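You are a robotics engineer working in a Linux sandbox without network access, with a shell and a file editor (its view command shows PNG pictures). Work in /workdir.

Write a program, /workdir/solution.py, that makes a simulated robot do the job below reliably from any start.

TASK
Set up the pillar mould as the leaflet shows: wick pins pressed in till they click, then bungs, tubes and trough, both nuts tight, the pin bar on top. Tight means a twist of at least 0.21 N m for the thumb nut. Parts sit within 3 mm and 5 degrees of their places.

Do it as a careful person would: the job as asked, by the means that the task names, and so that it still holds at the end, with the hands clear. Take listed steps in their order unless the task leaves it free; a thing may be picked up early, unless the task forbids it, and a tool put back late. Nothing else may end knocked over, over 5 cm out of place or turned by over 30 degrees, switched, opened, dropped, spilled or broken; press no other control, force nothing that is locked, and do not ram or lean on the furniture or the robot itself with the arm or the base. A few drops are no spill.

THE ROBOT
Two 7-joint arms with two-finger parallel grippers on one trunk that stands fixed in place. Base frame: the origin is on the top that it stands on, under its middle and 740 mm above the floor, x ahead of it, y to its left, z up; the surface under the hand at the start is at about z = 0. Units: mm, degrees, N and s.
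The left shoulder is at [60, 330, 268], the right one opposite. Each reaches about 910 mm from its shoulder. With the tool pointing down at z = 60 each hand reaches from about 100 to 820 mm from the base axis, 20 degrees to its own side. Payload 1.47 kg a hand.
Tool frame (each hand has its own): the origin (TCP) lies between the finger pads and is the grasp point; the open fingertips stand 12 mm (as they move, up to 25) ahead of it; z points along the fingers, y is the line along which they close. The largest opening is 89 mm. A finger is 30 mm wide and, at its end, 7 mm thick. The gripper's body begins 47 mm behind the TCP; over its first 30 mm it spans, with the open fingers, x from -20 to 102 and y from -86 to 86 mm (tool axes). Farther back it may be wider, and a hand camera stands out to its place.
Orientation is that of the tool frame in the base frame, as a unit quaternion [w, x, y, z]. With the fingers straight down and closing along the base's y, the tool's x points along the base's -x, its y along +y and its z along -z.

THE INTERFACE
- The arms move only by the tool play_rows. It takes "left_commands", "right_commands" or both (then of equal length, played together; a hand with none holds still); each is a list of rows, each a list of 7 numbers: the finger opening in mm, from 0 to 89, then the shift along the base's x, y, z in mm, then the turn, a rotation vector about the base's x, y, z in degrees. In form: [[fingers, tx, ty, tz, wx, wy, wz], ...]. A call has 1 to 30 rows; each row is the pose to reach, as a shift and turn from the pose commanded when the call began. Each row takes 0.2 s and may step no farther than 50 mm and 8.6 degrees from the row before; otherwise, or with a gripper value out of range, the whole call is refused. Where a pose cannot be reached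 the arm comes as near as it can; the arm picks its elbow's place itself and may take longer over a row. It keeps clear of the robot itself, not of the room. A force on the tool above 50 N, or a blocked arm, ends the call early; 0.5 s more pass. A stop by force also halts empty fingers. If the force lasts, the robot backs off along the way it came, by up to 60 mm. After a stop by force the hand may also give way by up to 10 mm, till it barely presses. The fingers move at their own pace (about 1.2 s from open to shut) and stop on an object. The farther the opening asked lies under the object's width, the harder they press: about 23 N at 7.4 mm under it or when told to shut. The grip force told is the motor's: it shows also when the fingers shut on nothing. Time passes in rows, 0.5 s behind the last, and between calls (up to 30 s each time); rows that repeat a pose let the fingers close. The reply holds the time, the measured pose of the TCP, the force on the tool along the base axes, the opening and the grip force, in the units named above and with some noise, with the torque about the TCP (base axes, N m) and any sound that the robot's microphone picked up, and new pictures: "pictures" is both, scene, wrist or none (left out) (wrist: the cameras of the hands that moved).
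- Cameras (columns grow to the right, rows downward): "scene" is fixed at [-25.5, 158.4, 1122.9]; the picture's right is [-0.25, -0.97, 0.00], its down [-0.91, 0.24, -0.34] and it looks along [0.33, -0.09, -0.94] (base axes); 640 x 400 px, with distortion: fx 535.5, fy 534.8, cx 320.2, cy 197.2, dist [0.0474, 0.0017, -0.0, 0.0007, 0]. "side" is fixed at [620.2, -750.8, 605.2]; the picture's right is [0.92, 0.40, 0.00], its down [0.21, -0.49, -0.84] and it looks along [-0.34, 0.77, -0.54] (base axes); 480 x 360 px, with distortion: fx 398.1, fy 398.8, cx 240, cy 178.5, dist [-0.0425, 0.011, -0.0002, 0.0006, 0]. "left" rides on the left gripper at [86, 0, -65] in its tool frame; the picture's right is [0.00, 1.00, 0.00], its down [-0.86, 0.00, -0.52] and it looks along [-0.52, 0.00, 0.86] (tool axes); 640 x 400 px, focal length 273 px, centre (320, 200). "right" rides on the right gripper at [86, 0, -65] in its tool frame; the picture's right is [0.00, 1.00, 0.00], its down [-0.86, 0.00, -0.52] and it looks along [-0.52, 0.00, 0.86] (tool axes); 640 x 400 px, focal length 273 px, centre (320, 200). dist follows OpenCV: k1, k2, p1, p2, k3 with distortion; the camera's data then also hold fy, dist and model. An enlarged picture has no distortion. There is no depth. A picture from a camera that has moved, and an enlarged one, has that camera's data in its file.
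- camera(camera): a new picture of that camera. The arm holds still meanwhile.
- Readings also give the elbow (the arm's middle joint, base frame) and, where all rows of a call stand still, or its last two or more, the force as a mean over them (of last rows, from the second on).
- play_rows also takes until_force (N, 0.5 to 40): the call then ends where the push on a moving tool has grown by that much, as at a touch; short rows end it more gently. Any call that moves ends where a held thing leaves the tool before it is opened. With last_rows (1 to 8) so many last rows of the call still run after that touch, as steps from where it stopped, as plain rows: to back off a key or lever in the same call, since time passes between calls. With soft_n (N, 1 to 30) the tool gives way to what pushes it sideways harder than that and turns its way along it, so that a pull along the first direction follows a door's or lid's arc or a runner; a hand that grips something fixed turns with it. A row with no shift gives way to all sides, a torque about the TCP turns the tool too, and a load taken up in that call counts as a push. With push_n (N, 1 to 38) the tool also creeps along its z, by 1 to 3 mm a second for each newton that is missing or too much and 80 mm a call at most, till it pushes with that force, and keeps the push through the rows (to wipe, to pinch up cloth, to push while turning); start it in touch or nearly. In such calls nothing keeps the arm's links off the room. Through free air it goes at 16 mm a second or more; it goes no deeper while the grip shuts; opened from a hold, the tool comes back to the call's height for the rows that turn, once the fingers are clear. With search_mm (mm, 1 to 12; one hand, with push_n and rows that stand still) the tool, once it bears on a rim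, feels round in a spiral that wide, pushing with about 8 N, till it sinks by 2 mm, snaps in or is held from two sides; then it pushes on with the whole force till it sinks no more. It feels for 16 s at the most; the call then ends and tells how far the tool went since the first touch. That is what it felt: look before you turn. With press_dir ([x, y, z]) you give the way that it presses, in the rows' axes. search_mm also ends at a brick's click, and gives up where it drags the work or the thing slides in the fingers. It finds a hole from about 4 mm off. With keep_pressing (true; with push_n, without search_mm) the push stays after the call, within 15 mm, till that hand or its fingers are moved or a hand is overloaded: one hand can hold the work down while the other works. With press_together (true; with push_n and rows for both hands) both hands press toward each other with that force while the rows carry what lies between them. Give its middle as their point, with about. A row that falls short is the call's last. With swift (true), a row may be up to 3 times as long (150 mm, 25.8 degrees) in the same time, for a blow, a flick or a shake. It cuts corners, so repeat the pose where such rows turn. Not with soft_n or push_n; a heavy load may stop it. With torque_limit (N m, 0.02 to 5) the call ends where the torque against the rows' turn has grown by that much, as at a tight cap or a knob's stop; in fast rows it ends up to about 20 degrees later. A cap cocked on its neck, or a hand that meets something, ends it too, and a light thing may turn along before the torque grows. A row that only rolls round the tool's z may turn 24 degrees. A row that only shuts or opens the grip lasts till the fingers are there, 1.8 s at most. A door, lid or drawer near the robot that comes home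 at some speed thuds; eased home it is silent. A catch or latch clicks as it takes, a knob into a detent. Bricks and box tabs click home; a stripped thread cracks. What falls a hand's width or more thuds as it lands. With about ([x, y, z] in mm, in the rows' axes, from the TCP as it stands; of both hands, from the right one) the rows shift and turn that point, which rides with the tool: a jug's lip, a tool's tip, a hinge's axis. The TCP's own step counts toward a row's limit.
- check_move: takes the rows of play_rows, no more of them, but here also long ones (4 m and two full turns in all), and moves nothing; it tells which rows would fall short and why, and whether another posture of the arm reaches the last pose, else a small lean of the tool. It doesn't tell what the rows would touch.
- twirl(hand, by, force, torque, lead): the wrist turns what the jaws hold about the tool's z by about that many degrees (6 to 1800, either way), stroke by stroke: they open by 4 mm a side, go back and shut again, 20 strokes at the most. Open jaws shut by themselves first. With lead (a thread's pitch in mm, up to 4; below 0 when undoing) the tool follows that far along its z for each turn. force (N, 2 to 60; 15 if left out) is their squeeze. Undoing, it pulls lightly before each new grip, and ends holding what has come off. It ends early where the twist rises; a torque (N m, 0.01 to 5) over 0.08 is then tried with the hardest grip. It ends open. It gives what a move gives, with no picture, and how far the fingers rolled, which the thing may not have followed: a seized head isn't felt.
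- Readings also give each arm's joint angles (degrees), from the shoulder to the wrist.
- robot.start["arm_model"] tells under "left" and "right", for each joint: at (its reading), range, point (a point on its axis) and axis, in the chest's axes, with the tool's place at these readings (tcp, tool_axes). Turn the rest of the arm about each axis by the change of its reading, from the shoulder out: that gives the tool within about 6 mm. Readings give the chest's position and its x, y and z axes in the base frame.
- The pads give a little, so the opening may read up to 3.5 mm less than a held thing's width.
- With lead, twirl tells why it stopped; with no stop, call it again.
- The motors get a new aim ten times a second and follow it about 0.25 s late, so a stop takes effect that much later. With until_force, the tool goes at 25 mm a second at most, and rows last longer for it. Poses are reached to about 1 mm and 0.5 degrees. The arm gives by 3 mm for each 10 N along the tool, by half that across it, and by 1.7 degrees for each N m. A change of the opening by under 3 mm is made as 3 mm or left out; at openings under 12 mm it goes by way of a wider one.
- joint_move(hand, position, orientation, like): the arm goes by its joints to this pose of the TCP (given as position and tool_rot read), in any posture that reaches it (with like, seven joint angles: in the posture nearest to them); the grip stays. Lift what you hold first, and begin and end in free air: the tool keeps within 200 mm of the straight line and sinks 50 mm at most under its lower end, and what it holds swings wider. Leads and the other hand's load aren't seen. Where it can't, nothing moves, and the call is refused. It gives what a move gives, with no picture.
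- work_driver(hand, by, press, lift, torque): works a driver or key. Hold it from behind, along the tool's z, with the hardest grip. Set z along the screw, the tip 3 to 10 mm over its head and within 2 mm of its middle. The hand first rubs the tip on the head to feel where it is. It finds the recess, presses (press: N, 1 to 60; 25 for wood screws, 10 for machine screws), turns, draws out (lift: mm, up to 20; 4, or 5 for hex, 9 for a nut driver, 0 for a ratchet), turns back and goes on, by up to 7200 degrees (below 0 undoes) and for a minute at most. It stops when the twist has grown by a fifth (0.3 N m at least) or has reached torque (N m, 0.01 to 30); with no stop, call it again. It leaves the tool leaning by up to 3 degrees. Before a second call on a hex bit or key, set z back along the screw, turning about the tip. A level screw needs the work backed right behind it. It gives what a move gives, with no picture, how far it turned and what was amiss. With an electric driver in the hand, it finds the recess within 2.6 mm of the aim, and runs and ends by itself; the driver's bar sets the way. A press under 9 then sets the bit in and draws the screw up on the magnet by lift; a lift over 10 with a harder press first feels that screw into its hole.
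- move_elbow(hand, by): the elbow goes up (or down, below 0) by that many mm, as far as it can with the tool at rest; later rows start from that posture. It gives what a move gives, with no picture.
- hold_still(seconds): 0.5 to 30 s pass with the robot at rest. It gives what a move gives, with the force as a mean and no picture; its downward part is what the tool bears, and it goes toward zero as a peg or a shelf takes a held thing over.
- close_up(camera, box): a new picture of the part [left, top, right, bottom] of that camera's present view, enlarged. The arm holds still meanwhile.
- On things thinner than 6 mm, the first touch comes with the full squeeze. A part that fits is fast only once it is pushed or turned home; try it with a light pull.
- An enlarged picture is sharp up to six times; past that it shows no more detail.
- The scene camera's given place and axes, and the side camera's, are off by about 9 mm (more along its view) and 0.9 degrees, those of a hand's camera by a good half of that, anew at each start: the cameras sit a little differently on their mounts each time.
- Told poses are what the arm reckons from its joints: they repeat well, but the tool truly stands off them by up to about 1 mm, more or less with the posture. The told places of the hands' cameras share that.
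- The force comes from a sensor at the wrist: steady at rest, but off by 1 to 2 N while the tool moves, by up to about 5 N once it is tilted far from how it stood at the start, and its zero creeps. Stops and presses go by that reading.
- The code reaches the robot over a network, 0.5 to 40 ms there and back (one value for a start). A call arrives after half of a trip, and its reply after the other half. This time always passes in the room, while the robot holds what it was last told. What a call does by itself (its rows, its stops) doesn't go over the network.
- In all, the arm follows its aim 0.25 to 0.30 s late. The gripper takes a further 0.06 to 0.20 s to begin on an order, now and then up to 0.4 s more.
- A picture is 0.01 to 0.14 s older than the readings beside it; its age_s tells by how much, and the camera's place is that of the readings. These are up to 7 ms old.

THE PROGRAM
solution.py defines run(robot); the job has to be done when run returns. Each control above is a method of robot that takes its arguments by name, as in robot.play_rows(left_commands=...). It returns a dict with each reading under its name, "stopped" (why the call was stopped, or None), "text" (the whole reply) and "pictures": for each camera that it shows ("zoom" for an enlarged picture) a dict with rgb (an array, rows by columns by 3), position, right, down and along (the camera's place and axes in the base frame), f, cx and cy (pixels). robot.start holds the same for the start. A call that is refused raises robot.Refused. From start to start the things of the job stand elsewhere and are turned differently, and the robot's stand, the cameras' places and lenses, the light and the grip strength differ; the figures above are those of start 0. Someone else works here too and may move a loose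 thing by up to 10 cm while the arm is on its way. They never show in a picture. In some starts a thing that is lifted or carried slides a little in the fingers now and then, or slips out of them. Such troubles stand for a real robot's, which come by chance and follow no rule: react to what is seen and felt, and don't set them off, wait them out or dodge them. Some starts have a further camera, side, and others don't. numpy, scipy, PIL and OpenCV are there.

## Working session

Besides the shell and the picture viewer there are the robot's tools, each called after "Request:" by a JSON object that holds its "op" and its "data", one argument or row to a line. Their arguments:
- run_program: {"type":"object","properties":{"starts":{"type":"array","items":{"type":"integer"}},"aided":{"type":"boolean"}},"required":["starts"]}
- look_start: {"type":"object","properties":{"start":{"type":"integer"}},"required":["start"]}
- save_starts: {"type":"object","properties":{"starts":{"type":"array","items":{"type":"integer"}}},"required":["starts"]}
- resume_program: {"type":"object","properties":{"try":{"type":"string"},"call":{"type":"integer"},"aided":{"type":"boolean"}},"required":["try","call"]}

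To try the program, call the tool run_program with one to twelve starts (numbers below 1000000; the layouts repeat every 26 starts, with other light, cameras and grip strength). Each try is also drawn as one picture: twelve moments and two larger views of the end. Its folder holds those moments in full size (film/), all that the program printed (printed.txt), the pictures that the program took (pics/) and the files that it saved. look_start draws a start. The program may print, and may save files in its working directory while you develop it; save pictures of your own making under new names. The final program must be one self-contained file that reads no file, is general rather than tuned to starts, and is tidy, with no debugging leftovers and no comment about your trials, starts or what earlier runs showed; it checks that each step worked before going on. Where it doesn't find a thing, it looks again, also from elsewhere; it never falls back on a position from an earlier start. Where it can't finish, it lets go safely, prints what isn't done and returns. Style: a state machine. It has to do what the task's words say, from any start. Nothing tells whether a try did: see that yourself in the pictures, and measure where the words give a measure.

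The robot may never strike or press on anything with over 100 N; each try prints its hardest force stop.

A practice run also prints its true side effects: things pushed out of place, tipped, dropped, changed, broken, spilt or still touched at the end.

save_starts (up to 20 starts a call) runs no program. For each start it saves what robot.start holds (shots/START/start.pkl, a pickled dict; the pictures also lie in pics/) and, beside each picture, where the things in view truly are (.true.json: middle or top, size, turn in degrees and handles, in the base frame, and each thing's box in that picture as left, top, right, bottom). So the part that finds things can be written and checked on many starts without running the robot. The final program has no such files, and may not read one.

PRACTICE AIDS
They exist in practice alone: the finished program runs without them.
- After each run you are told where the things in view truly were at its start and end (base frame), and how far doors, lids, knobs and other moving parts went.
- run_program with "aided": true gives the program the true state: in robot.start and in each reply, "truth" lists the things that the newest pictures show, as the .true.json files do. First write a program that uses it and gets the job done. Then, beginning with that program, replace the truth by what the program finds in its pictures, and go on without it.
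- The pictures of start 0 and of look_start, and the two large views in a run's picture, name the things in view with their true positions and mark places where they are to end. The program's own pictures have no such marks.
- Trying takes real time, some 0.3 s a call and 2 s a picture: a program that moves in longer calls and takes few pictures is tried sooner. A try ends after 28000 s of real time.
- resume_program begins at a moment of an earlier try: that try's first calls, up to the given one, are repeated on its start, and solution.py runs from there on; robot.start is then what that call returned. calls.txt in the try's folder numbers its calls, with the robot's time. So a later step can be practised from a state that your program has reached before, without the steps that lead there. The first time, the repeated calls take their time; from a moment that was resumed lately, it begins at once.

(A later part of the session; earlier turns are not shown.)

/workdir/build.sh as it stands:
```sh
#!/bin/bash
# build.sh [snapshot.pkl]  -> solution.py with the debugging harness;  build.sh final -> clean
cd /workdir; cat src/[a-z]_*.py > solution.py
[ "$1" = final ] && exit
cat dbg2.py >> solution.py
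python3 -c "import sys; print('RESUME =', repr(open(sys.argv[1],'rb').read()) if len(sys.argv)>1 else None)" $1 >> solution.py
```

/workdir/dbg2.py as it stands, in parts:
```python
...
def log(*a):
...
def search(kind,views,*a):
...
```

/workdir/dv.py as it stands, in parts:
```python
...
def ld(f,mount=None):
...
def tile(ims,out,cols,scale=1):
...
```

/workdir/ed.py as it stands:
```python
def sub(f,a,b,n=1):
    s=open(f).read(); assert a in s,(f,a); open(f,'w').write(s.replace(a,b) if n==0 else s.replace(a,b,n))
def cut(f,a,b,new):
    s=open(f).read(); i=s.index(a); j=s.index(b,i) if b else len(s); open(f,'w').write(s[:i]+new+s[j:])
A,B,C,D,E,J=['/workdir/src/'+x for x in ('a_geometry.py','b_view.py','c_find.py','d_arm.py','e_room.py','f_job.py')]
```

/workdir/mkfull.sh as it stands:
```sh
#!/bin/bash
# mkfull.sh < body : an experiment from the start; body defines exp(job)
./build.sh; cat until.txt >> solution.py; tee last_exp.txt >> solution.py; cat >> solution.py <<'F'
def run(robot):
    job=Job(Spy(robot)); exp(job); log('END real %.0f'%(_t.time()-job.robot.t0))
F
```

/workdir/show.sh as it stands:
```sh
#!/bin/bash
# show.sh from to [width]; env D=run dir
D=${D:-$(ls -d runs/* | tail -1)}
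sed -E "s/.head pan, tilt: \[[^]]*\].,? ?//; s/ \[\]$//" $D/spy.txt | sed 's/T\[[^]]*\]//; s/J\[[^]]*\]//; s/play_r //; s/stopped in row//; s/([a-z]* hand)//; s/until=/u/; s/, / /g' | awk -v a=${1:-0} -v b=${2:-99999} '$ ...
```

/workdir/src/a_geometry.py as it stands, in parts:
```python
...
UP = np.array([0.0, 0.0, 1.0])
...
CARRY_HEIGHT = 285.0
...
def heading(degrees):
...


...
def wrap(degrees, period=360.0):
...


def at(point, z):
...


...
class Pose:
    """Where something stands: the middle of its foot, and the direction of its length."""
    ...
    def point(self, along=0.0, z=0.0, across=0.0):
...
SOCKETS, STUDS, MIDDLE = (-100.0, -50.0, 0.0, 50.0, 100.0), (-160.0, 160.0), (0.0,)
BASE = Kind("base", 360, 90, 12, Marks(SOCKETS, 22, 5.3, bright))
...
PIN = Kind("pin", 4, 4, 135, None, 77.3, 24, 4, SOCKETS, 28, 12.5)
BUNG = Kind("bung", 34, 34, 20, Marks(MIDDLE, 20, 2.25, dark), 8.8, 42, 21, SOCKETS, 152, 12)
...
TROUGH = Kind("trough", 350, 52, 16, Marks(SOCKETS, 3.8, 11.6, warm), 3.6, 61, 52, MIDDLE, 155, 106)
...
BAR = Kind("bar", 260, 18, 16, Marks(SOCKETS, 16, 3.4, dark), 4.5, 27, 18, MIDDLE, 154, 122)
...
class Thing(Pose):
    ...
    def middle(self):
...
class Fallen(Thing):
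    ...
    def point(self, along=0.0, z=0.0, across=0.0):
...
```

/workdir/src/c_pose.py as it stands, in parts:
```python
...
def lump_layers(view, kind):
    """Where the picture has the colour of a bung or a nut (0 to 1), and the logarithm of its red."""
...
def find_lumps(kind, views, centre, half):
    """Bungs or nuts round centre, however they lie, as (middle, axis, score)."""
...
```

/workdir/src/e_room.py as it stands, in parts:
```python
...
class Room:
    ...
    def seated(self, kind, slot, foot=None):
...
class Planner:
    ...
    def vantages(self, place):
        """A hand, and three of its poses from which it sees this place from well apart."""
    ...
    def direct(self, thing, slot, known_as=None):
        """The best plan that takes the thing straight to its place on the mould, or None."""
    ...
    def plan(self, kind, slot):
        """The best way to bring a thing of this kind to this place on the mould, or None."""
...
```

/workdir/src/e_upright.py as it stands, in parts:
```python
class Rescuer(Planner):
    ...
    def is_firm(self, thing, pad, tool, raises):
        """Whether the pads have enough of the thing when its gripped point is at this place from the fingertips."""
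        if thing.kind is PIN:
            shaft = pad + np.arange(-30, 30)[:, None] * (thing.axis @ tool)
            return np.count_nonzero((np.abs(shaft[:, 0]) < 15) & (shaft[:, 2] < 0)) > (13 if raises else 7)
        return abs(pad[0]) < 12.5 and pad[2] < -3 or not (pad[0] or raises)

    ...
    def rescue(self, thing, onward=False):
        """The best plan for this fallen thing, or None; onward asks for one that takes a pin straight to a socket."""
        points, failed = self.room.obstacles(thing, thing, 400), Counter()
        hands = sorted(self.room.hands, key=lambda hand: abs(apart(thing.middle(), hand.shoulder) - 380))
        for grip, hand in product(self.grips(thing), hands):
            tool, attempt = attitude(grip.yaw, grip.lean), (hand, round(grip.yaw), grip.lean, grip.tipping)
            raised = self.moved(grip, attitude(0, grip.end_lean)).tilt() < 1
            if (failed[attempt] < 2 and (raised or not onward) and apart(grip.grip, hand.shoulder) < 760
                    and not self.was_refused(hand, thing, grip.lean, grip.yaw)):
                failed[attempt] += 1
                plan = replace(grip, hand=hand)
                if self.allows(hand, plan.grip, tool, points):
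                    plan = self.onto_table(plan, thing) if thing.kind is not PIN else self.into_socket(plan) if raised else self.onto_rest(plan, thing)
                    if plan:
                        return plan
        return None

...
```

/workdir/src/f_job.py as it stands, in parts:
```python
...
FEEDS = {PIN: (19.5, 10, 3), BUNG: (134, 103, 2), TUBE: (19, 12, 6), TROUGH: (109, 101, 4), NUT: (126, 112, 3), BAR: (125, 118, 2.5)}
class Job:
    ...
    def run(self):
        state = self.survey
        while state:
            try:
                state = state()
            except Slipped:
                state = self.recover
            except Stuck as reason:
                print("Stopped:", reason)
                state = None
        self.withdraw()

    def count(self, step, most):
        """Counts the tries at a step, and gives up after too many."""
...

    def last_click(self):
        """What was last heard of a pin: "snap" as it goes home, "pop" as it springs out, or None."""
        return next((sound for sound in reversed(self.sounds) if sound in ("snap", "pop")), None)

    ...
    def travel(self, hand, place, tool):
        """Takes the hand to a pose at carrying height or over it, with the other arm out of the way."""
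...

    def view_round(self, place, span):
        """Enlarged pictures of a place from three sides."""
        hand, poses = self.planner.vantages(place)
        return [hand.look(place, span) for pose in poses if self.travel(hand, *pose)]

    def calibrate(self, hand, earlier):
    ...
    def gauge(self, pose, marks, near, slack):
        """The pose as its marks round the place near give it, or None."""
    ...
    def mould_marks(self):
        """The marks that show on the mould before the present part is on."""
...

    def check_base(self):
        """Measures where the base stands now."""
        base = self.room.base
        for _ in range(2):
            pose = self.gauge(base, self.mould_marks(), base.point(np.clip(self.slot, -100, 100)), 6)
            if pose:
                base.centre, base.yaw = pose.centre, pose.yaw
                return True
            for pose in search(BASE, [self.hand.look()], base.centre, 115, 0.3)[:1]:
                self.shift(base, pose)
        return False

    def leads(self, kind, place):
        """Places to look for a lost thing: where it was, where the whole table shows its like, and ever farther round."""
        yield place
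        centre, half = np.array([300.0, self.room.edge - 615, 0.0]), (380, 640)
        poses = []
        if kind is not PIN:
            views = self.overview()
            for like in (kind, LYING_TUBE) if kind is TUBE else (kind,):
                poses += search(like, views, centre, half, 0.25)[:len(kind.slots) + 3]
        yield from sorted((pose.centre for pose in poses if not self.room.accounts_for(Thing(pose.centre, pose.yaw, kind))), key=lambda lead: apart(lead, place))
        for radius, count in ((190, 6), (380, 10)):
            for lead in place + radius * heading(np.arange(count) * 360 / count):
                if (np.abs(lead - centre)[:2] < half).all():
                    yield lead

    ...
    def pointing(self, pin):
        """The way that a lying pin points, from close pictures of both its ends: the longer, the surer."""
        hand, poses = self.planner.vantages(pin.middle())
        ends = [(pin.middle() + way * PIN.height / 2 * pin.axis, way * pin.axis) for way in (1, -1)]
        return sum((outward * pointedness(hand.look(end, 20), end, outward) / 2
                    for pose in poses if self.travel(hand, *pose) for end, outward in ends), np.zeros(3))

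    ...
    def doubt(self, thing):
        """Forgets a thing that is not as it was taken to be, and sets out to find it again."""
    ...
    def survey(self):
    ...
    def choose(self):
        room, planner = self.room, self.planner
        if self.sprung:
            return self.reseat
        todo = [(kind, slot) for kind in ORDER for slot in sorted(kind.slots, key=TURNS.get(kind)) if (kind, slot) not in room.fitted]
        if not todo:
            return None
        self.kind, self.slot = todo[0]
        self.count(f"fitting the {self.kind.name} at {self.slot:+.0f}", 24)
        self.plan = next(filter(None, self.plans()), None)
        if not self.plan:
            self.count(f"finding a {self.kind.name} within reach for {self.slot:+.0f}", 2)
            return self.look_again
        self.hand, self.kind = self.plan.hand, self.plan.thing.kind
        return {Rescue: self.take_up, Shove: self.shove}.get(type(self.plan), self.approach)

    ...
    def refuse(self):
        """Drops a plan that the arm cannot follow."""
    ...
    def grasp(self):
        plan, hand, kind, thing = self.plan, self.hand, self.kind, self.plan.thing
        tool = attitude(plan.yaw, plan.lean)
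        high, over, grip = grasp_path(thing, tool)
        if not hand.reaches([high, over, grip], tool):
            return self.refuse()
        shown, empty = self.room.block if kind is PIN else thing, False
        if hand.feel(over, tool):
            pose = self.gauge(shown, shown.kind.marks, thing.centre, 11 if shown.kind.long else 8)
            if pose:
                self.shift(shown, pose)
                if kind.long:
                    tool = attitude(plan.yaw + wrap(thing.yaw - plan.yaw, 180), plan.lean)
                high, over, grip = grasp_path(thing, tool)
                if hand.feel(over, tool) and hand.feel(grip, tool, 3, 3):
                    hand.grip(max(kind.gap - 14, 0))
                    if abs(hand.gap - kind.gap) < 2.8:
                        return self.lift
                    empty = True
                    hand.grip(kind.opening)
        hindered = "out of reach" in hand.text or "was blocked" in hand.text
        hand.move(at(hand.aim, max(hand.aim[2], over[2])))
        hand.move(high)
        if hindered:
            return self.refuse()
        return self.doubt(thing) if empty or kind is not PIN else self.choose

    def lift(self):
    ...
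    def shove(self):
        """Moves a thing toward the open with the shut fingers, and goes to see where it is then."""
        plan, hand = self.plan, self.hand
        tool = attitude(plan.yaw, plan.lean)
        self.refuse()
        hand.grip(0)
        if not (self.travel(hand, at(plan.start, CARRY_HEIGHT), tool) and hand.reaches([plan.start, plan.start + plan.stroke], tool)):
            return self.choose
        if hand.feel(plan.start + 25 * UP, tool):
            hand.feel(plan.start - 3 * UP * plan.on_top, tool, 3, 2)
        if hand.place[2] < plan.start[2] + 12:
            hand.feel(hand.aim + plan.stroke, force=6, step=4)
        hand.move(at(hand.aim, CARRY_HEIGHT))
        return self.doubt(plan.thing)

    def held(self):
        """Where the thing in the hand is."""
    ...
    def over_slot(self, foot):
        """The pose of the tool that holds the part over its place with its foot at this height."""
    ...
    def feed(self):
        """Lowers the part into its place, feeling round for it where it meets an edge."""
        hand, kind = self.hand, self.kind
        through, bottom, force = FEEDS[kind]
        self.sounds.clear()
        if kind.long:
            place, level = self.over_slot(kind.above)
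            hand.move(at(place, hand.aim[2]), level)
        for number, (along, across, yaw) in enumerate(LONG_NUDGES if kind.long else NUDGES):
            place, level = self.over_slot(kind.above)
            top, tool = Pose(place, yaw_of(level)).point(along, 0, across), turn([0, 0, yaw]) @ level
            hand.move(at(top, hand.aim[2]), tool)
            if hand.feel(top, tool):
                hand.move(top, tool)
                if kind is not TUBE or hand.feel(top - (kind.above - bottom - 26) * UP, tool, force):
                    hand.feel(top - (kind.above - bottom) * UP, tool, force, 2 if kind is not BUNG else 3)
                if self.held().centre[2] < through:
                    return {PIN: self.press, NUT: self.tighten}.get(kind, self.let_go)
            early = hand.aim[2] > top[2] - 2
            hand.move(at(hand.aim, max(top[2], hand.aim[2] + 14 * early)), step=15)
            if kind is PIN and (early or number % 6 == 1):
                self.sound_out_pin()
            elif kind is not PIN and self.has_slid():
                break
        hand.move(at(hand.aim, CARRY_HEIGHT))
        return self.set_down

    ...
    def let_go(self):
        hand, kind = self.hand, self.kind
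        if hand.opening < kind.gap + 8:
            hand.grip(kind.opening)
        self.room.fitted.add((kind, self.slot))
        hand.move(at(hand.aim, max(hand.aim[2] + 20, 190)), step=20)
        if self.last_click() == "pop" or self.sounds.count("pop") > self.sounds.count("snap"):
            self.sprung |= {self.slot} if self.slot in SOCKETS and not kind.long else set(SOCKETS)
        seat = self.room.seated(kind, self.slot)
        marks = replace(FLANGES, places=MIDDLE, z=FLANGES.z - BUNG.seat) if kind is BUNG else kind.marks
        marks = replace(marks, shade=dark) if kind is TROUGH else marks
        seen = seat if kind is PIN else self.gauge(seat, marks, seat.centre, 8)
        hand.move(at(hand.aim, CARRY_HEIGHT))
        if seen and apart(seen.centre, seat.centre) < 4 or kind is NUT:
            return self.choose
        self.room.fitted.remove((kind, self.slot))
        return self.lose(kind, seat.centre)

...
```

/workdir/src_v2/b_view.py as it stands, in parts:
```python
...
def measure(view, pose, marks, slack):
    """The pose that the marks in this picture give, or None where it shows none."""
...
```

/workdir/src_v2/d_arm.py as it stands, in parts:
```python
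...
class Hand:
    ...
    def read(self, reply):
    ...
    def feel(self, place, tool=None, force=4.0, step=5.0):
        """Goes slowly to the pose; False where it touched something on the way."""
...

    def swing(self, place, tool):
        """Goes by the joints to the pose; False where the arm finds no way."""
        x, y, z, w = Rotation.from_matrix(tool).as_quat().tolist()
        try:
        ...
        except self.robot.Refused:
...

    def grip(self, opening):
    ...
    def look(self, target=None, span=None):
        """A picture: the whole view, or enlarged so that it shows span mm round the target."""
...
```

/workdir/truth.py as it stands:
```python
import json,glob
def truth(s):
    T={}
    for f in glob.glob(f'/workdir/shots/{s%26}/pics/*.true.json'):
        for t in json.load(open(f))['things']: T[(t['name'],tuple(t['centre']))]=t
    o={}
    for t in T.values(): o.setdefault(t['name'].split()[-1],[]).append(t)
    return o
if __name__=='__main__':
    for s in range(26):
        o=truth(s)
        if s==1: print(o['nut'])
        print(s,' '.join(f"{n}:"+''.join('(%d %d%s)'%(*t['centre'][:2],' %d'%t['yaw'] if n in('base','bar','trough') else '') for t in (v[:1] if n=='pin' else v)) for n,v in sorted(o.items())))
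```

```bash
cd /workdir && D=runs/046_start54 ./show.sh 74 90 170 | grep -v hold_s; D=runs/046_start54 ./show.sh 578 625 170 | grep -v hold_s;  D=runs/045_start59 ./show.sh 550 564 170 | grep -v hold_s; python3 vv.py 046 68 71 74 597 259 045:24 c=3 s=0.75
```

```text
   # NOTE locate nut [68 71 74] 386,-205,12/66
   # > hunt -> choose
   # PLAN nut -100.0 right (386.0 -215.5 7 91.8) lean 25 yaw 272 273 room 6.0 spot (383.7 -195.8 0 92.8) real 134 Rescue end -41
   # > choose -> take_up
75 r t719.6 [365.0 -97.3 285.1] F[0.6 -0.6 0.2]  g44.1 
76 joint_ r t720.8 [384.9 -197.9 284.9] F[0.0 -0.1 -0.2]  g44.1 
79 r u4.0 t728.5 [385.7 -198.3 135.8] F[0.1 0.3 0.5]  g44.1 
80 r u4.0 t732.3 [385.2 -198.1 56.4] F[-0.3 0.3 0.7]  g44.1 
81 r u3 t735.7 [385.6 -197.9 29.4] F[0.6 -0.3 0.7]  g44.1 
82 r t737.3 [385.6 -197.9 29.4] F[0.6 -0.4 0.6]  g27.5 
83 r t738.5 [384.7 -198.6 59.7] F[0.3 0.0 -0.3]  g27.5 
84 r t740.3 [385.6 -197.6 285.2] F[0.4 0.2 -0.9]  g27.5 
   # > take_up -> stand
85 joint_ r t742.3 [384.2 -211.1 284.5] F[0.2 -0.1 0.1]  g27.5 
87 r u4.0 t745.2 [384.6 -210.9 250.8] F[0.7 0.6 0.9]  g15.1  ['heard: thud' ' 8 : the held thing left the tool; the commanded pose is now the measured one']
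88 r t746.8 [384.7 -210.9 250.7] F[0.4 0.5 0.9]  g46.0  ['heard: thud thud thud thud']
89 r t747.6 [384.3 -211.0 285.4] F[-0.1 -0.5 0.3]  g46.0 
   # > recover -> hunt
90 joint_ r t752.0 [442.5 -291.2 284.4] F[0.3 -0.1 0.4]  g46.0 
   # NOTE pt 578 -1.0
   # > hunt -> choose
   # PLAN pin -100.0 left (111.1 -23.6 18 13.0) lean 35 yaw 193 22 room 2.0 spot None real 1087 Rescue end -55
   # > choose -> take_up
579 l t1752.8 [189.9 687.2 380.0] F[1.1 0.8 -0.3]  g18.1 
580 r t1753.7 [162.0 75.4 284.8] F[0.2 0.0 0.2]  g23.9 
581 joint_ r t1757.3 [189.4 -686.7 380.3] F[0.1 -0.3 0.1]  g23.9 
583 joint_ l t1761.4 [229.5 3.6 284.8] F[1.4 0.9 -1.0]  g18.1 
586 l u4.0 t1769.1 [230.1 3.6 138.3] F[1.6 0.9 -0.6]  g18.1 
587 l u4.0 t1772.9 [230.2 3.5 60.1] F[1.3 0.9 -0.8]  g18.1 
588 l u3 t1776.3 [230.2 3.7 33.6] F[1.4 0.8 -0.8]  g18.1 
589 l t1777.9 [230.2 3.7 33.5] F[1.4 0.8 -0.8]  g4.0 
590 l t1779.1 [230.1 4.4 63.6] F[1.3 0.8 -1.2]  g4.0 
591 l t1780.8 [229.0 4.0 285.7] F[1.6 0.5 -1.1]  g4.0 
   # > take_up -> carry
592 joint_ l t1785.7 [378.4 184.5 285.1] F[1.7 0.5 -1.9]  g4.0 
594 l u4.0 t1791.1 [378.6 184.0 189.5] F[1.6 0.8 -1.6]  g4.0 
   # marks 595 r5.3 NONE
   # search base 596 (349.1 230.0 0 97.5)
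   # marks 597 r5.3 NONE
   # search base 598 (354.1 229.0 0 95.0)
   # > carry -> feed
599 l t1793.2 [373.3 185.1 189.7] F[1.7 0.6 -1.7]  g4.0 
600 l u4.0 t1795.4 [373.4 184.8 150.0] F[1.7 0.7 -1.6]  g4.0 
601 l t1796.2 [373.4 184.9 150.2] F[1.6 0.6 -1.6]  g4.0 
602 l u3 t1797.8 [373.5 185.6 144.3] F[1.6 0.6 -0.9]  g4.0  [' 5 : TOUCH']
603 l t1798.6 [372.9 185.6 150.2] F[1.8 0.7 -1.6]  g4.0 
604 l t1799.3 [371.6 184.4 150.0] F[1.8 0.8 -1.8]  g4.0 
605 l u3 t1800.9 [372.2 184.3 144.3] F[1.7 0.7 -1.2]  g4.0  [' 5 : TOUCH']
606 l t1801.7 [371.8 184.3 150.1] F[1.6 0.6 -2.0]  g4.0 
607 l u4.0 t1803.3 [351.9 182.8 158.3] F[1.8 0.6 -1.9]  g4.0 
608 l u3 t1806.3 [352.0 183.0 134.3] F[1.5 0.7 -0.9]  g4.0  [' 12 : TOUCH']
609 l t1807.0 [351.6 182.8 150.6] F[1.7 0.6 -1.8]  g4.0 
   # NOTE out 123.4
610 l t1807.8 [374.2 186.6 150.7] F[1.6 0.7 -1.6]  g4.0 
611 l u4.0 t1808.6 [374.2 185.4 150.6] F[1.8 0.7 -1.7]  g4.0 
612 l u3 t1810.2 [374.7 185.5 144.4] F[1.6 0.5 -1.0]  g4.0  [' 5 : TOUCH']
613 l t1811.0 [374.3 185.6 150.8] F[1.8 0.7 -1.8]  g4.0 
614 l t1811.8 [373.8 183.2 150.8] F[2.0 0.3 -1.5]  g4.0 
615 l u3 t1813.4 [373.8 183.4 144.4] F[1.6 0.8 -0.8]  g4.0  [' 5 : TOUCH']
616 l t1814.4 [373.7 184.3 150.4] F[1.8 0.5 -1.9]  g4.0 
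617 l t1815.2 [372.7 186.8 150.5] F[1.9 0.6 -1.9]  g4.0 
618 l u3 t1816.7 [373.0 186.5 144.4] F[1.7 0.5 -1.1]  g4.0  [' 5 : TOUCH']
619 l t1817.5 [372.6 186.4 150.7] F[1.7 0.7 -1.8]  g4.0 
620 l t1818.3 [372.8 183.3 150.8] F[1.7 0.7 -1.8]  g4.0 
621 l u3 t1820.0 [372.4 183.5 144.2] F[1.8 0.8 -1.2]  g4.0  [' 6 : TOUCH']
622 l t1820.8 [372.2 183.3 150.7] F[1.7 0.7 -2.0]  g4.0 
623 l t1821.5 [370.9 185.5 150.5] F[1.9 0.6 -1.8]  g4.0 
624 l u3 t1824.2 [371.0 186.2 134.6] F[1.4 0.6 -0.7]  g4.0  [' 9 : TOUCH']
   # > feed -> press
625 l push_=7 press=[0 0 -1] t1825.6 [373.2 185.4 134.0] F[-0.8 2.7 7.5]  g4.0 
   # NOTE locate nut [544 547 550] 471,-480,12/0
   # > hunt -> choose
   # PLAN pin -100.0 left (279.0 51.2 2 70.2) lean -15 yaw 70 5 room 6.9 spot (62.2 -44.0 18 5.0) real 1057 Rescue end -15
   # > choose -> take_up
551 l t1701.1 [434.1 395.4 379.6] F[0.3 0.1 0.5]  g17.9 
552 joint_ r t1703.9 [190.1 -687.3 379.6] F[-1.0 0.1 0.1]  g50.1 
554 joint_ l t1708.3 [316.6 155.4 285.1] F[0.1 0.3 0.2]  g17.9 
557 l u4.0 t1715.9 [316.8 156.0 136.6] F[-0.2 0.4 0.3]  g17.9 
558 l u4.0 t1719.9 [316.7 155.7 53.0] F[-0.1 0.6 0.3]  g17.9 
559 l u3 t1723.4 [316.9 156.0 28.5] F[-0.1 0.2 0.7]  g17.9  [' 14 : TOUCH']
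560 l t1724.2 [317.1 156.1 28.5] F[-2.3 1.2 7.0]  g17.9 
561 l t1725.9 [316.9 156.2 28.0] F[-0.9 0.6 5.1]  g4.0 
562 l t1727.2 [316.6 155.9 55.0] F[0.1 0.4 0.2]  g0.0  [' 3 : the held thing left the tool; the commanded pose is now the measured one']
563 l t1728.6 [316.7 155.8 55.0] F[0.0 0.4 -0.1]  g24.1 
564 l t1730.3 [316.5 156.3 284.4] F[0.1 0.1 -0.5]  g24.1 
   # > recover -> hunt
```

View /workdir/m.png

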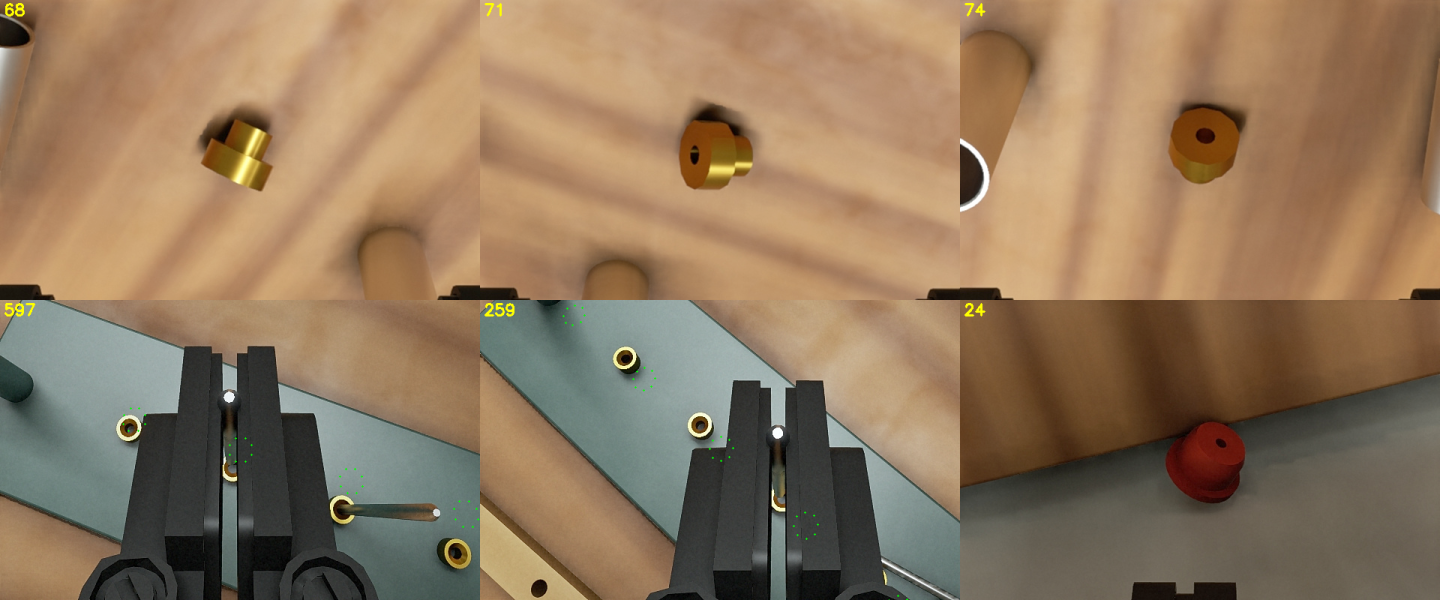

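```bash
cd /workdir && cat > t40.py <<'F'
from dv import *
vs=[ld(f'runs/045_start59/v{n:04d}.pkl') for n in (24,27,30)]
c=np.array([339,532,12.])
print(find_lumps(BUNG,vs,c,130))
print([v.wood for v in vs])
tile([255*(v.rgb/255)**.7 for v in vs]+[255*lump_layers(v,BUNG)[0] for v in vs],'m.png',3,.7)
F
timeout 200 python3 t40.py; cat runs/03[5-9]*/spy.txt runs/04*/spy.txt | grep -o "heard: [a-z ,]*" | sort | uniq -c; grep -h twirl runs/038_start30/spy.txt | cut -c1-420 | tail -8
```

```text
[]
[array([0.34, 0.38, 4.17], dtype=float32), array([0.34, 0.38, 4.04], dtype=float32), array([0.34, 0.38, 4.1 ], dtype=float32)]
     42 heard: pop
     87 heard: snap
      9 heard: snap, thud
     93 heard: thud
      7 heard: thud, thud
      1 heard: thud, thud, thud, thud
```

View /workdir/m.png

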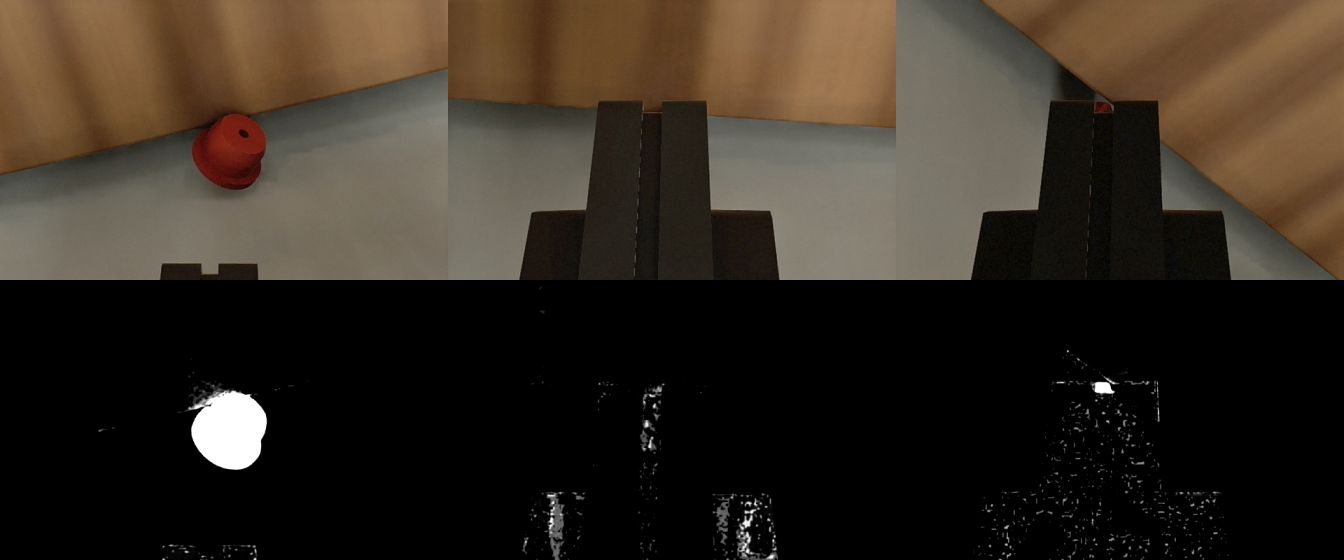

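```bash
cd /workdir && for d in runs/03[6-8]*; do ./brief.sh $(basename $d) | grep -E "POP|==" | cut -c1-200; done | grep -B1 POP | head -40; grep -h twirl runs/03[6-8]*/spy.txt | sed 's/J\[[^]]*\]//' | cut -c1-520 | tail -4; for d in runs/03[6-8]*; do ./brief.sh $(basename $d) | grep -E " nut " | grep ' w' | cut -c1-120; done | head -20
```

```text
== 036_start27
256: bung -50 l (466 247) POP@291 SNAP, THUD@293
--
== 036_start30
359: bung 50 l (406 408) POP@393 SNAP, THUD@395
--
== 036_start39
281: bung -50 l (410 351) POP@314 SNAP, THUD@316
357: bung 50 l (464 462) POP@391 SNAP@393
427: bung 100 l (324 321) POP@461 SNAP, THUD@463 END real 1320
--
== 038_start28
233: bung -100 l (388 576) POP@255 SNAP@256
355: bung 50 l (447 697) T115.5 POP@361 {reseat 0.0 press} ppp SNAP@364
== 038_start30
296: bung -100 r (454 41) T163.9 POP@320 SNAP@321 T165.9 POP@324 SNAP@325 T157.8 POP@328 THUD@329
422: bung 50 l (405 411) POP@430 T115.4 {reseat 0.0 press} ppp SNAP@434
== 038_start32
222: bung -100 l (514 470) POP@244 SNAP, THUD@245
248: bung -50 l (108 580) T144.9 POP@272 SNAP, THUD@273
304: bung 0 l (412 660) T151.0 POP@324 SNAP@325
386: bung 50 l (137 76) POP@391 T115.4 {reseat 0.0 press} pppp SNAP@396
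428: bung 100 l (245 500) T153.9 POP@452 SNAP, THUD@453
== 038_start37
295: bung -50 l (314 513) T138.9 POP@317
334: bung 0 l (488 500) T160.4 POP@358 SNAP@359 T165.2
400: bung 50 l (238 146) POP@422 SNAP, THUD@423
426: bung 50 l (241 150) T115.4 POP@432 {reseat 0.0 press} ppp SNAP@435
--
== 038_start41
300: bung 50 l (455 284) POP@322 SNAP@323
326: bung 50 l (456 286) T115.8 POP@335 {reseat 0.0 press} ppp SNAP@338
== 038_start47
218: bung -50 l (360 344) T161.8 POP@239 SNAP@240 T164.7 POP@243 SNAP@244 POP@247
== 038_start51
421: bung 50 l (-76 106) POP@442 SNAP, THUD@443
721 twirl l by=720 force=15 torqu=0.3 lead=1.5 t1247.7 [333.9, 360.3, 156.7] F[0.1, -0.2, 0.7] T[0.04, -0.01, 0.0] g42.0  ['fingers rolled: 720.0', 'strokes: 5']
722 twirl l by=720 force=15 torqu=0.3 lead=1.5 t1298.5 [333.0, 360.4, 154.3] F[0.2, -0.3, 0.5] T[0.05, 0.0, 0.0] g42.5  ['fingers rolled: 720.0', 'strokes: 5']
723 twirl l by=720 force=15 torqu=0.3 lead=1.5 t1349.8 [333.1, 360.4, 150.8] F[-0.2, -0.4, 0.5] T[0.06, -0.06, 0.0] g42.0  ['fingers rolled: 720.0', 'strokes: 5']
725 twirl l by=720 force=15 torqu=0.3 lead=1.5 t1363.5 [333.5, 360.4, 153.8] F[0.5, -0.5, 0.7] T[0.08, 0.04, 0.0] g42.5  ['fingers rolled: 9.0', 'strokes: 2', 'stopped: the twist at the wrist rose to the torque asked for']
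697: nut 160 l (168 101) T154.6 w157 w154 w151 w154!
```

```bash
cd /workdir && python3 - <<'F'
from ed import *
U='/workdir/src/e_upright.py'
cut(J,'    def check_base','    def leads','''    def check_base(self):
        """Measures where the base stands now; where its marks don't show, it is taken to be where it was."""
        base, marks = self.room.base, self.mould_marks()
        pose = self.gauge(base, marks, base.point(np.clip(self.slot, -100, 100)), 6)
        if not pose:
            view = self.hand.look()
            moved = [Pose(pose.centre, base.yaw + wrap(pose.yaw - base.yaw, 180)) for pose in search(BASE, [view], base.centre, 115, 0.3)[:1]]
            pose = next(filter(None, (measure(view, guess, marks, slack) for guess, slack in zip([base] + moved, (6, 16)))), base)
        base.centre, base.yaw = pose.centre, pose.yaw

''')
sub(D,'''    def swing(self''','''    def wipe(self, stroke, force):
        """Moves level by this stroke while it presses down."""
        rows = [[self.opening, *map(float, share * stroke), 0.0, 0.0, 0.0] for share in np.linspace(-0.3, 1, 14).clip(0)]
        self.read(self.robot.play_rows(**{self.name + "_commands": rows}, push_n=force, press_dir=[0, 0, -1]))
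        self.aim, self.aim_tool = self.place, self.tool

    def swing(self''')
sub(J,'''        if hand.place[2] < plan.start[2] + 12:
            hand.feel(hand.aim + plan.stroke, force=6, step=4)
''','''        if hand.place[2] < plan.start[2] + 12:
            if hand.touched and plan.on_top:
                hand.wipe(plan.stroke, 5)
            else:
                hand.feel(hand.aim + plan.stroke, force=6, step=4)
''')
sub(J,'plan.start - 3 * UP * plan.on_top','plan.start - 8 * UP * plan.on_top')
sub(U,'> (13 if raises else 7)','> 13')
sub(U,'''if (failed[attempt] < 2 and (raised or not onward)''','''if (failed[attempt] < 2 and (raised and grip.room > 4 or not onward)''')
sub(J,'''        hand, poses = self.planner.vantages(place)
        return [hand.look(place, span) for pose in poses if self.travel(hand, *pose)]
''','''        return [hand.look(place, span) for hand in self.go_round(place)]
''')
sub(J,'''    def view_round(self''','''    def go_round(self, place):
        """Takes an open hand to three poses that look at this place, and yields it at each."""
        hand, poses = self.planner.vantages(place)
        for pose in poses:
            if self.travel(hand, *pose):
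                if hand.opening < 70:
                    hand.grip(70)
                yield hand

    def view_round(self''')
sub(J,'''        hand, poses = self.planner.vantages(pin.middle())
''','')
sub(J,'for pose in poses if self.travel(hand, *pose) for end, outward in ends)','for hand in self.go_round(pin.middle()) for end, outward in ends)')
sub(J,'''        hindered = "out of reach" in hand.text or "was blocked" in hand.text
''','''        hindered, touched = "out of reach" in hand.text or "was blocked" in hand.text, hand.touched
''')
sub(J,'''        if hindered:
            return self.refuse()
        return self.doubt(thing) if empty or kind is not PIN else self.choose
''','''        if hindered or touched:
            self.refuse()
        return self.doubt(thing) if empty or kind is not PIN and not hindered else self.choose
''')
sub(J,'''            except Stuck as reason:
                print("Stopped:", reason)
                state = None''','''            except (Stuck, self.robot.Refused) as reason:
                print("Stopped:", reason)
                state = None''')
sub(J,'''            except Stuck as reason:
                print("Stopped:", reason)
        missing''','''            except (Stuck, self.robot.Refused) as reason:
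                print("Stopped:", reason)
        missing''')
sub(J,'''    def last_click(self):''','''    def note_pops(self, slots):
        """Marks the pins at these places for a check if one was heard to spring out and not to go home again."""
        if self.last_click() == "pop" or self.sounds.count("pop") > self.sounds.count("snap"):
            self.sprung |= {slot for slot in slots if (PIN, slot) in self.room.fitted}
        self.sounds.clear()

    def last_click(self):''')
sub(J,'''        if self.last_click() == "pop" or self.sounds.count("pop") > self.sounds.count("snap"):
            self.sprung |= {self.slot} if self.slot in SOCKETS and not kind.long else set(SOCKETS)
''','''        self.note_pops([self.slot] if kind.slots is SOCKETS else SOCKETS)
''')
sub(J,'''        through, bottom, force = FEEDS[kind]
        self.sounds.clear()
''','''        through, bottom, force = FEEDS[kind]
        self.note_pops(SOCKETS)
''')
sub(J,'''        if self.sprung:
            return self.reseat''','''        self.note_pops(SOCKETS)
        if self.sprung:
            return self.reseat''')
F
./mkfull.sh <<'E'
import os
def exp(job):
    log('NOTE cwd',os.getcwd())
    R=job.room; job.survey(); rng=np.random.default_rng(int(abs(R.base.centre[1])))
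    for kind in (TROUGH,BAR,TROUGH,BAR,TROUGH,BAR):
        th=next((t for t in R.loose if t.kind is kind),None)
        job.kind,job.slot=kind,0.0
        job.plan=th and job.planner.direct(th,0.0)
        if not job.plan: log('NOTE no plan',kind.name); continue
        job.hand=hand=job.plan.hand; state=job.approach
        try:
            while state in (job.approach,job.grasp,job.lift): state=state()
            if state!=job.carry: log('NOTE failed',state.__name__); continue
            if rng.random()<0.6:
                job.target=R.seated(kind,0.0,0.0); place,tool=job.over_slot(kind.above)
                aside=(20+2*kind.width)*heading(wrap(R.base.yaw+90,180))
                job.travel(hand,at(place+aside,CARRY_HEIGHT),tool)
        except Slipped: log('NOTE natural')
        place=job.held().centre; hand.grip(kind.opening); job.robot.hold_still(seconds=2)
        t=[t for t in job.robot.camera(camera='scene')['truth'] if t['name'].endswith(kind.name)]
        log('NOTE drop',kind.name,place,[(x['centre'],x['yaw'],x['tilt']) for x in t])
        views=job.view_round(at(t[0]['centre'],8) if t else at(place,8),230); log('NOTE views',[v.n for v in views])
        if t and t[0]['tilt']<3 and t[0]['centre'][2]<10: R.loose.append(Thing(at(t[0]['centre'],0),t[0]['yaw'],kind))
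E
```

```text
(no output)
```

Request:
{"op": "run_program", "data": {
  "starts": [1,2,4],
  "aided": true
}}

```text
start 1: the program ran to its end; ended at 139 s after 89 calls; force stops 0; side effects: none; picture: runs/047_start1/film.png
truly, at the start (base frame, mm): mould base middle [337.0, -126.0, 63.0], turned -88.0 degrees; bung middle [344.0, 147.0, 10.0], turned 65.0 degrees; mould tube middle [342.0, -572.0, 45.0], turned -28.0 degrees; bung middle [493.0, 337.0, 10.0], turned 61.0 degrees; mould tube middle [118.0, -154.0, 45.0], turned 142.0 degrees; bung middle [465.0, 249.0, 10.0], turned 50.0 degrees; mould tube middle [409.0, -354.0, 45.0], turned 60.0 degrees; bung middle [150.0, -77.0, 10.0], turned -18.0 degrees; mould tube middle [287.0, -459.0, 45.0], turned 16.0 degrees; bung middle [404.0, 361.0, 10.0], turned -131.0 degrees; mould tube middle [222.0, -347.0, 45.0], turned -137.0 degrees; pouring trough middle [218.0, -100.0, 8.0], turned -91.0 degrees; pin bar middle [445.0, -89.0, 8.0], turned -87.0 degrees; wick pin middle [145.0, 186.0, 74.0], turned 82.0 degrees; thumb nut middle [420.0, -423.0, 12.0], turned -95.0 degrees; thumb nut middle [437.0, -267.0, 12.0], turned 76.0 degrees
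truly, at the end (base frame, mm): mould base middle [337.0, -126.0, 63.0], turned -88.0 degrees; bung middle [344.0, 147.0, 10.0], turned 65.0 degrees; mould tube middle [342.0, -572.0, 45.0], turned -28.0 degrees; bung middle [493.0, 337.0, 10.0], turned 61.0 degrees; mould tube middle [118.0, -154.0, 45.0], turned 142.0 degrees; bung middle [465.0, 249.0, 10.0], turned 50.0 degrees; mould tube middle [409.0, -354.0, 45.0], turned 60.0 degrees; bung middle [150.0, -77.0, 10.0], turned -18.0 degrees; mould tube middle [287.0, -459.0, 45.0], turned 16.0 degrees; bung middle [404.0, 361.0, 10.0], turned -131.0 degrees; mould tube middle [222.0, -347.0, 45.0], turned -137.0 degrees; pouring trough middle [218.0, -100.0, 8.0], turned -91.0 degrees; pin bar middle [394.0, -125.0, 8.0], turned -88.0 degrees; wick pin middle [150.0, 226.0, 74.0], turned 82.0 degrees; wick pin middle [145.0, 186.0, 74.0], turned 82.0 degrees; wick pin middle [142.0, 145.0, 74.0], turned 82.0 degrees

start 2: the program ran to its end; ended at 233 s after 153 calls; force stops 0; side effects: none; picture: runs/047_start2/film.png
truly, at the start (base frame, mm): mould base middle [362.0, 229.0, 63.0], turned -87.0 degrees; bung middle [93.0, 477.0, 10.0], turned -92.0 degrees; mould tube middle [230.0, -156.0, 45.0], turned 92.0 degrees; bung middle [509.0, 605.0, 10.0], turned 147.0 degrees; mould tube middle [336.0, -72.0, 45.0], turned -174.0 degrees; bung middle [129.0, 550.0, 10.0], turned 57.0 degrees; mould tube middle [506.0, -119.0, 45.0], turned 80.0 degrees; bung middle [389.0, 575.0, 10.0], turned -19.0 degrees; mould tube middle [377.0, -146.0, 45.0], turned -42.0 degrees; bung middle [405.0, 653.0, 10.0], turned -124.0 degrees; mould tube middle [290.0, -186.0, 45.0],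 turned 113.0 degrees; pouring trough middle [158.0, 80.0, 8.0], turned -78.0 degrees; pin bar middle [459.0, 177.0, 8.0], turned 97.0 degrees; wick pin middle [269.0, 566.0, 74.0], turned 86.0 degrees; wick pin middle [266.0, 526.0, 74.0], turned 86.0 degrees; wick pin middle [265.0, 484.0, 74.0], turned 86.0 degrees
truly, at the end (base frame, mm): mould base middle [362.0, 229.0, 63.0], turned -87.0 degrees; bung middle [93.0, 477.0, 10.0], turned -92.0 degrees; mould tube middle [230.0, -156.0, 45.0], turned 92.0 degrees; bung middle [509.0, 605.0, 10.0], turned 147.0 degrees; mould tube middle [336.0, -72.0, 45.0], turned -174.0 degrees; bung middle [129.0, 550.0, 10.0], turned 57.0 degrees; mould tube middle [506.0, -119.0, 45.0], turned 80.0 degrees; bung middle [389.0, 575.0, 10.0], turned -19.0 degrees; mould tube middle [377.0, -146.0, 45.0], turned -42.0 degrees; bung middle [405.0, 653.0, 10.0], turned -124.0 degrees; mould tube middle [290.0, -186.0, 45.0], turned 113.0 degrees; pouring trough middle [482.0, 233.0, 8.0], turned -91.0 degrees; pin bar middle [432.0, 231.0, 8.0], turned 86.0 degrees; wick pin middle [269.0, 566.0, 74.0], turned 86.0 degrees; wick pin middle [266.0, 526.0, 74.0], turned 86.0 degrees; wick pin middle [265.0, 484.0, 74.0], turned 86.0 degrees

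start 4: the program ran to its end; ended at 145 s after 93 calls; force stops 0; side effects: none; picture: runs/047_start4/film.png
truly, at the start (base frame, mm): mould base middle [339.0, -92.0, 63.0], turned -90.0 degrees; bung middle [405.0, 411.0, 10.0], turned -57.0 degrees; mould tube middle [482.0, -350.0, 45.0], turned 12.0 degrees; bung middle [452.0, 41.0, 10.0], turned 121.0 degrees; mould tube middle [107.0, -135.0, 45.0], turned 14.0 degrees; bung middle [456.0, 102.0, 10.0], turned -89.0 degrees; mould tube middle [238.0, -386.0, 45.0], turned -45.0 degrees; bung middle [381.0, 137.0, 10.0], turned -175.0 degrees; mould tube middle [344.0, -331.0, 45.0], turned 22.0 degrees; bung middle [185.0, 335.0, 10.0], turned 151.0 degrees; mould tube middle [526.0, -535.0, 45.0], turned 16.0 degrees; pouring trough middle [226.0, -148.0, 8.0], turned -91.0 degrees; pin bar middle [448.0, -180.0, 8.0], turned -104.0 degrees; wick pin middle [203.0, 236.0, 74.0], turned 56.0 degrees; wick pin middle [181.0, 202.0, 74.0], turned 56.0 degrees; wick pin middle [160.0, 166.0, 74.0], turned 56.0 degrees
truly, at the end (base frame, mm): mould base middle [339.0, -92.0, 63.0], turned -90.0 degrees; bung middle [405.0, 411.0, 10.0], turned -57.0 degrees; mould tube middle [482.0, -350.0, 45.0], turned 12.0 degrees; bung middle [452.0, 41.0, 10.0], turned 121.0 degrees; mould tube middle [107.0, -135.0, 45.0], turned 14.0 degrees; bung middle [456.0, 102.0, 10.0], turned -89.0 degrees; mould tube middle [238.0, -386.0, 45.0], turned -45.0 degrees; bung middle [381.0, 137.0, 10.0], turned -175.0 degrees; mould tube middle [344.0, -331.0, 45.0], turned 22.0 degrees; bung middle [185.0, 335.0, 10.0], turned 151.0 degrees; mould tube middle [526.0, -535.0, 45.0], turned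 16.0 degrees; pouring trough middle [469.0, -95.0, 25.0], turned -94.0 degrees; pin bar middle [449.0, -180.0, 8.0], turned -104.0 degrees; wick pin middle [203.0, 236.0, 74.0], turned 56.0 degrees; wick pin middle [181.0, 202.0, 74.0], turned 56.0 degrees; wick pin middle [160.0, 166.0, 74.0], turned 56.0 degrees
```

```bash
cd /workdir; grep NOTE runs/047*/spy.txt | cut -c1-200
```

```text
runs/047_start1/spy.txt:   # NOTE cwd /workdir/runs/047_start1
runs/047_start1/spy.txt:   # NOTE no plan trough
runs/047_start1/spy.txt:   # NOTE drop bar [ 392.2 -125.2  255.8] [([394.0, -125.0, 8.0], -88.0, 0)]
runs/047_start1/spy.txt:   # NOTE views [83, 86, 89]
runs/047_start1/spy.txt:   # NOTE no plan trough
runs/047_start1/spy.txt:   # NOTE no plan bar
runs/047_start1/spy.txt:   # NOTE no plan trough
runs/047_start1/spy.txt:   # NOTE no plan bar
runs/047_start2/spy.txt:   # NOTE cwd /workdir/runs/047_start2
runs/047_start2/spy.txt:   # NOTE drop trough [158.1  80.1 260. ] [([158.0, 80.0, 8.0], -77.0, 0)]
runs/047_start2/spy.txt:   # NOTE views [87, 90, 94]
runs/047_start2/spy.txt:   # NOTE drop bar [418.6 230.4 255.2] [([440.0, 231.0, 8.0], 93.0, 180)]
runs/047_start2/spy.txt:   # NOTE views [118, 121, 124]
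runs/047_start2/spy.txt:   # NOTE drop trough [486.2 233.4 259.2] [([482.0, 233.0, 8.0], -91.0, 0)]
runs/047_start2/spy.txt:   # NOTE views [147, 150, 153]
runs/047_start2/spy.txt:   # NOTE no plan bar
runs/047_start2/spy.txt:   # NOTE no plan trough
runs/047_start2/spy.txt:   # NOTE no plan bar
runs/047_start4/spy.txt:   # NOTE cwd /workdir/runs/047_start4
runs/047_start4/spy.txt:   # NOTE drop trough [463.9 -92.8 259.4] [([469.0, -95.0, 25.0], -94.0, 5)]
runs/047_start4/spy.txt:   # NOTE views [83, 86, 89]
runs/047_start4/spy.txt:   # NOTE failed hunt
runs/047_start4/spy.txt:   # NOTE no plan trough
runs/047_start4/spy.txt:   # NOTE no plan bar
runs/047_start4/spy.txt:   # NOTE no plan trough
runs/047_start4/spy.txt:   # NOTE no plan bar
```

```bash
cd /workdir && python3 vv.py 047_start2 118 121 87 047_start4:83 047_start4:86 047_start1:83 c=3 s=0.8
```

```text
(no output)
```

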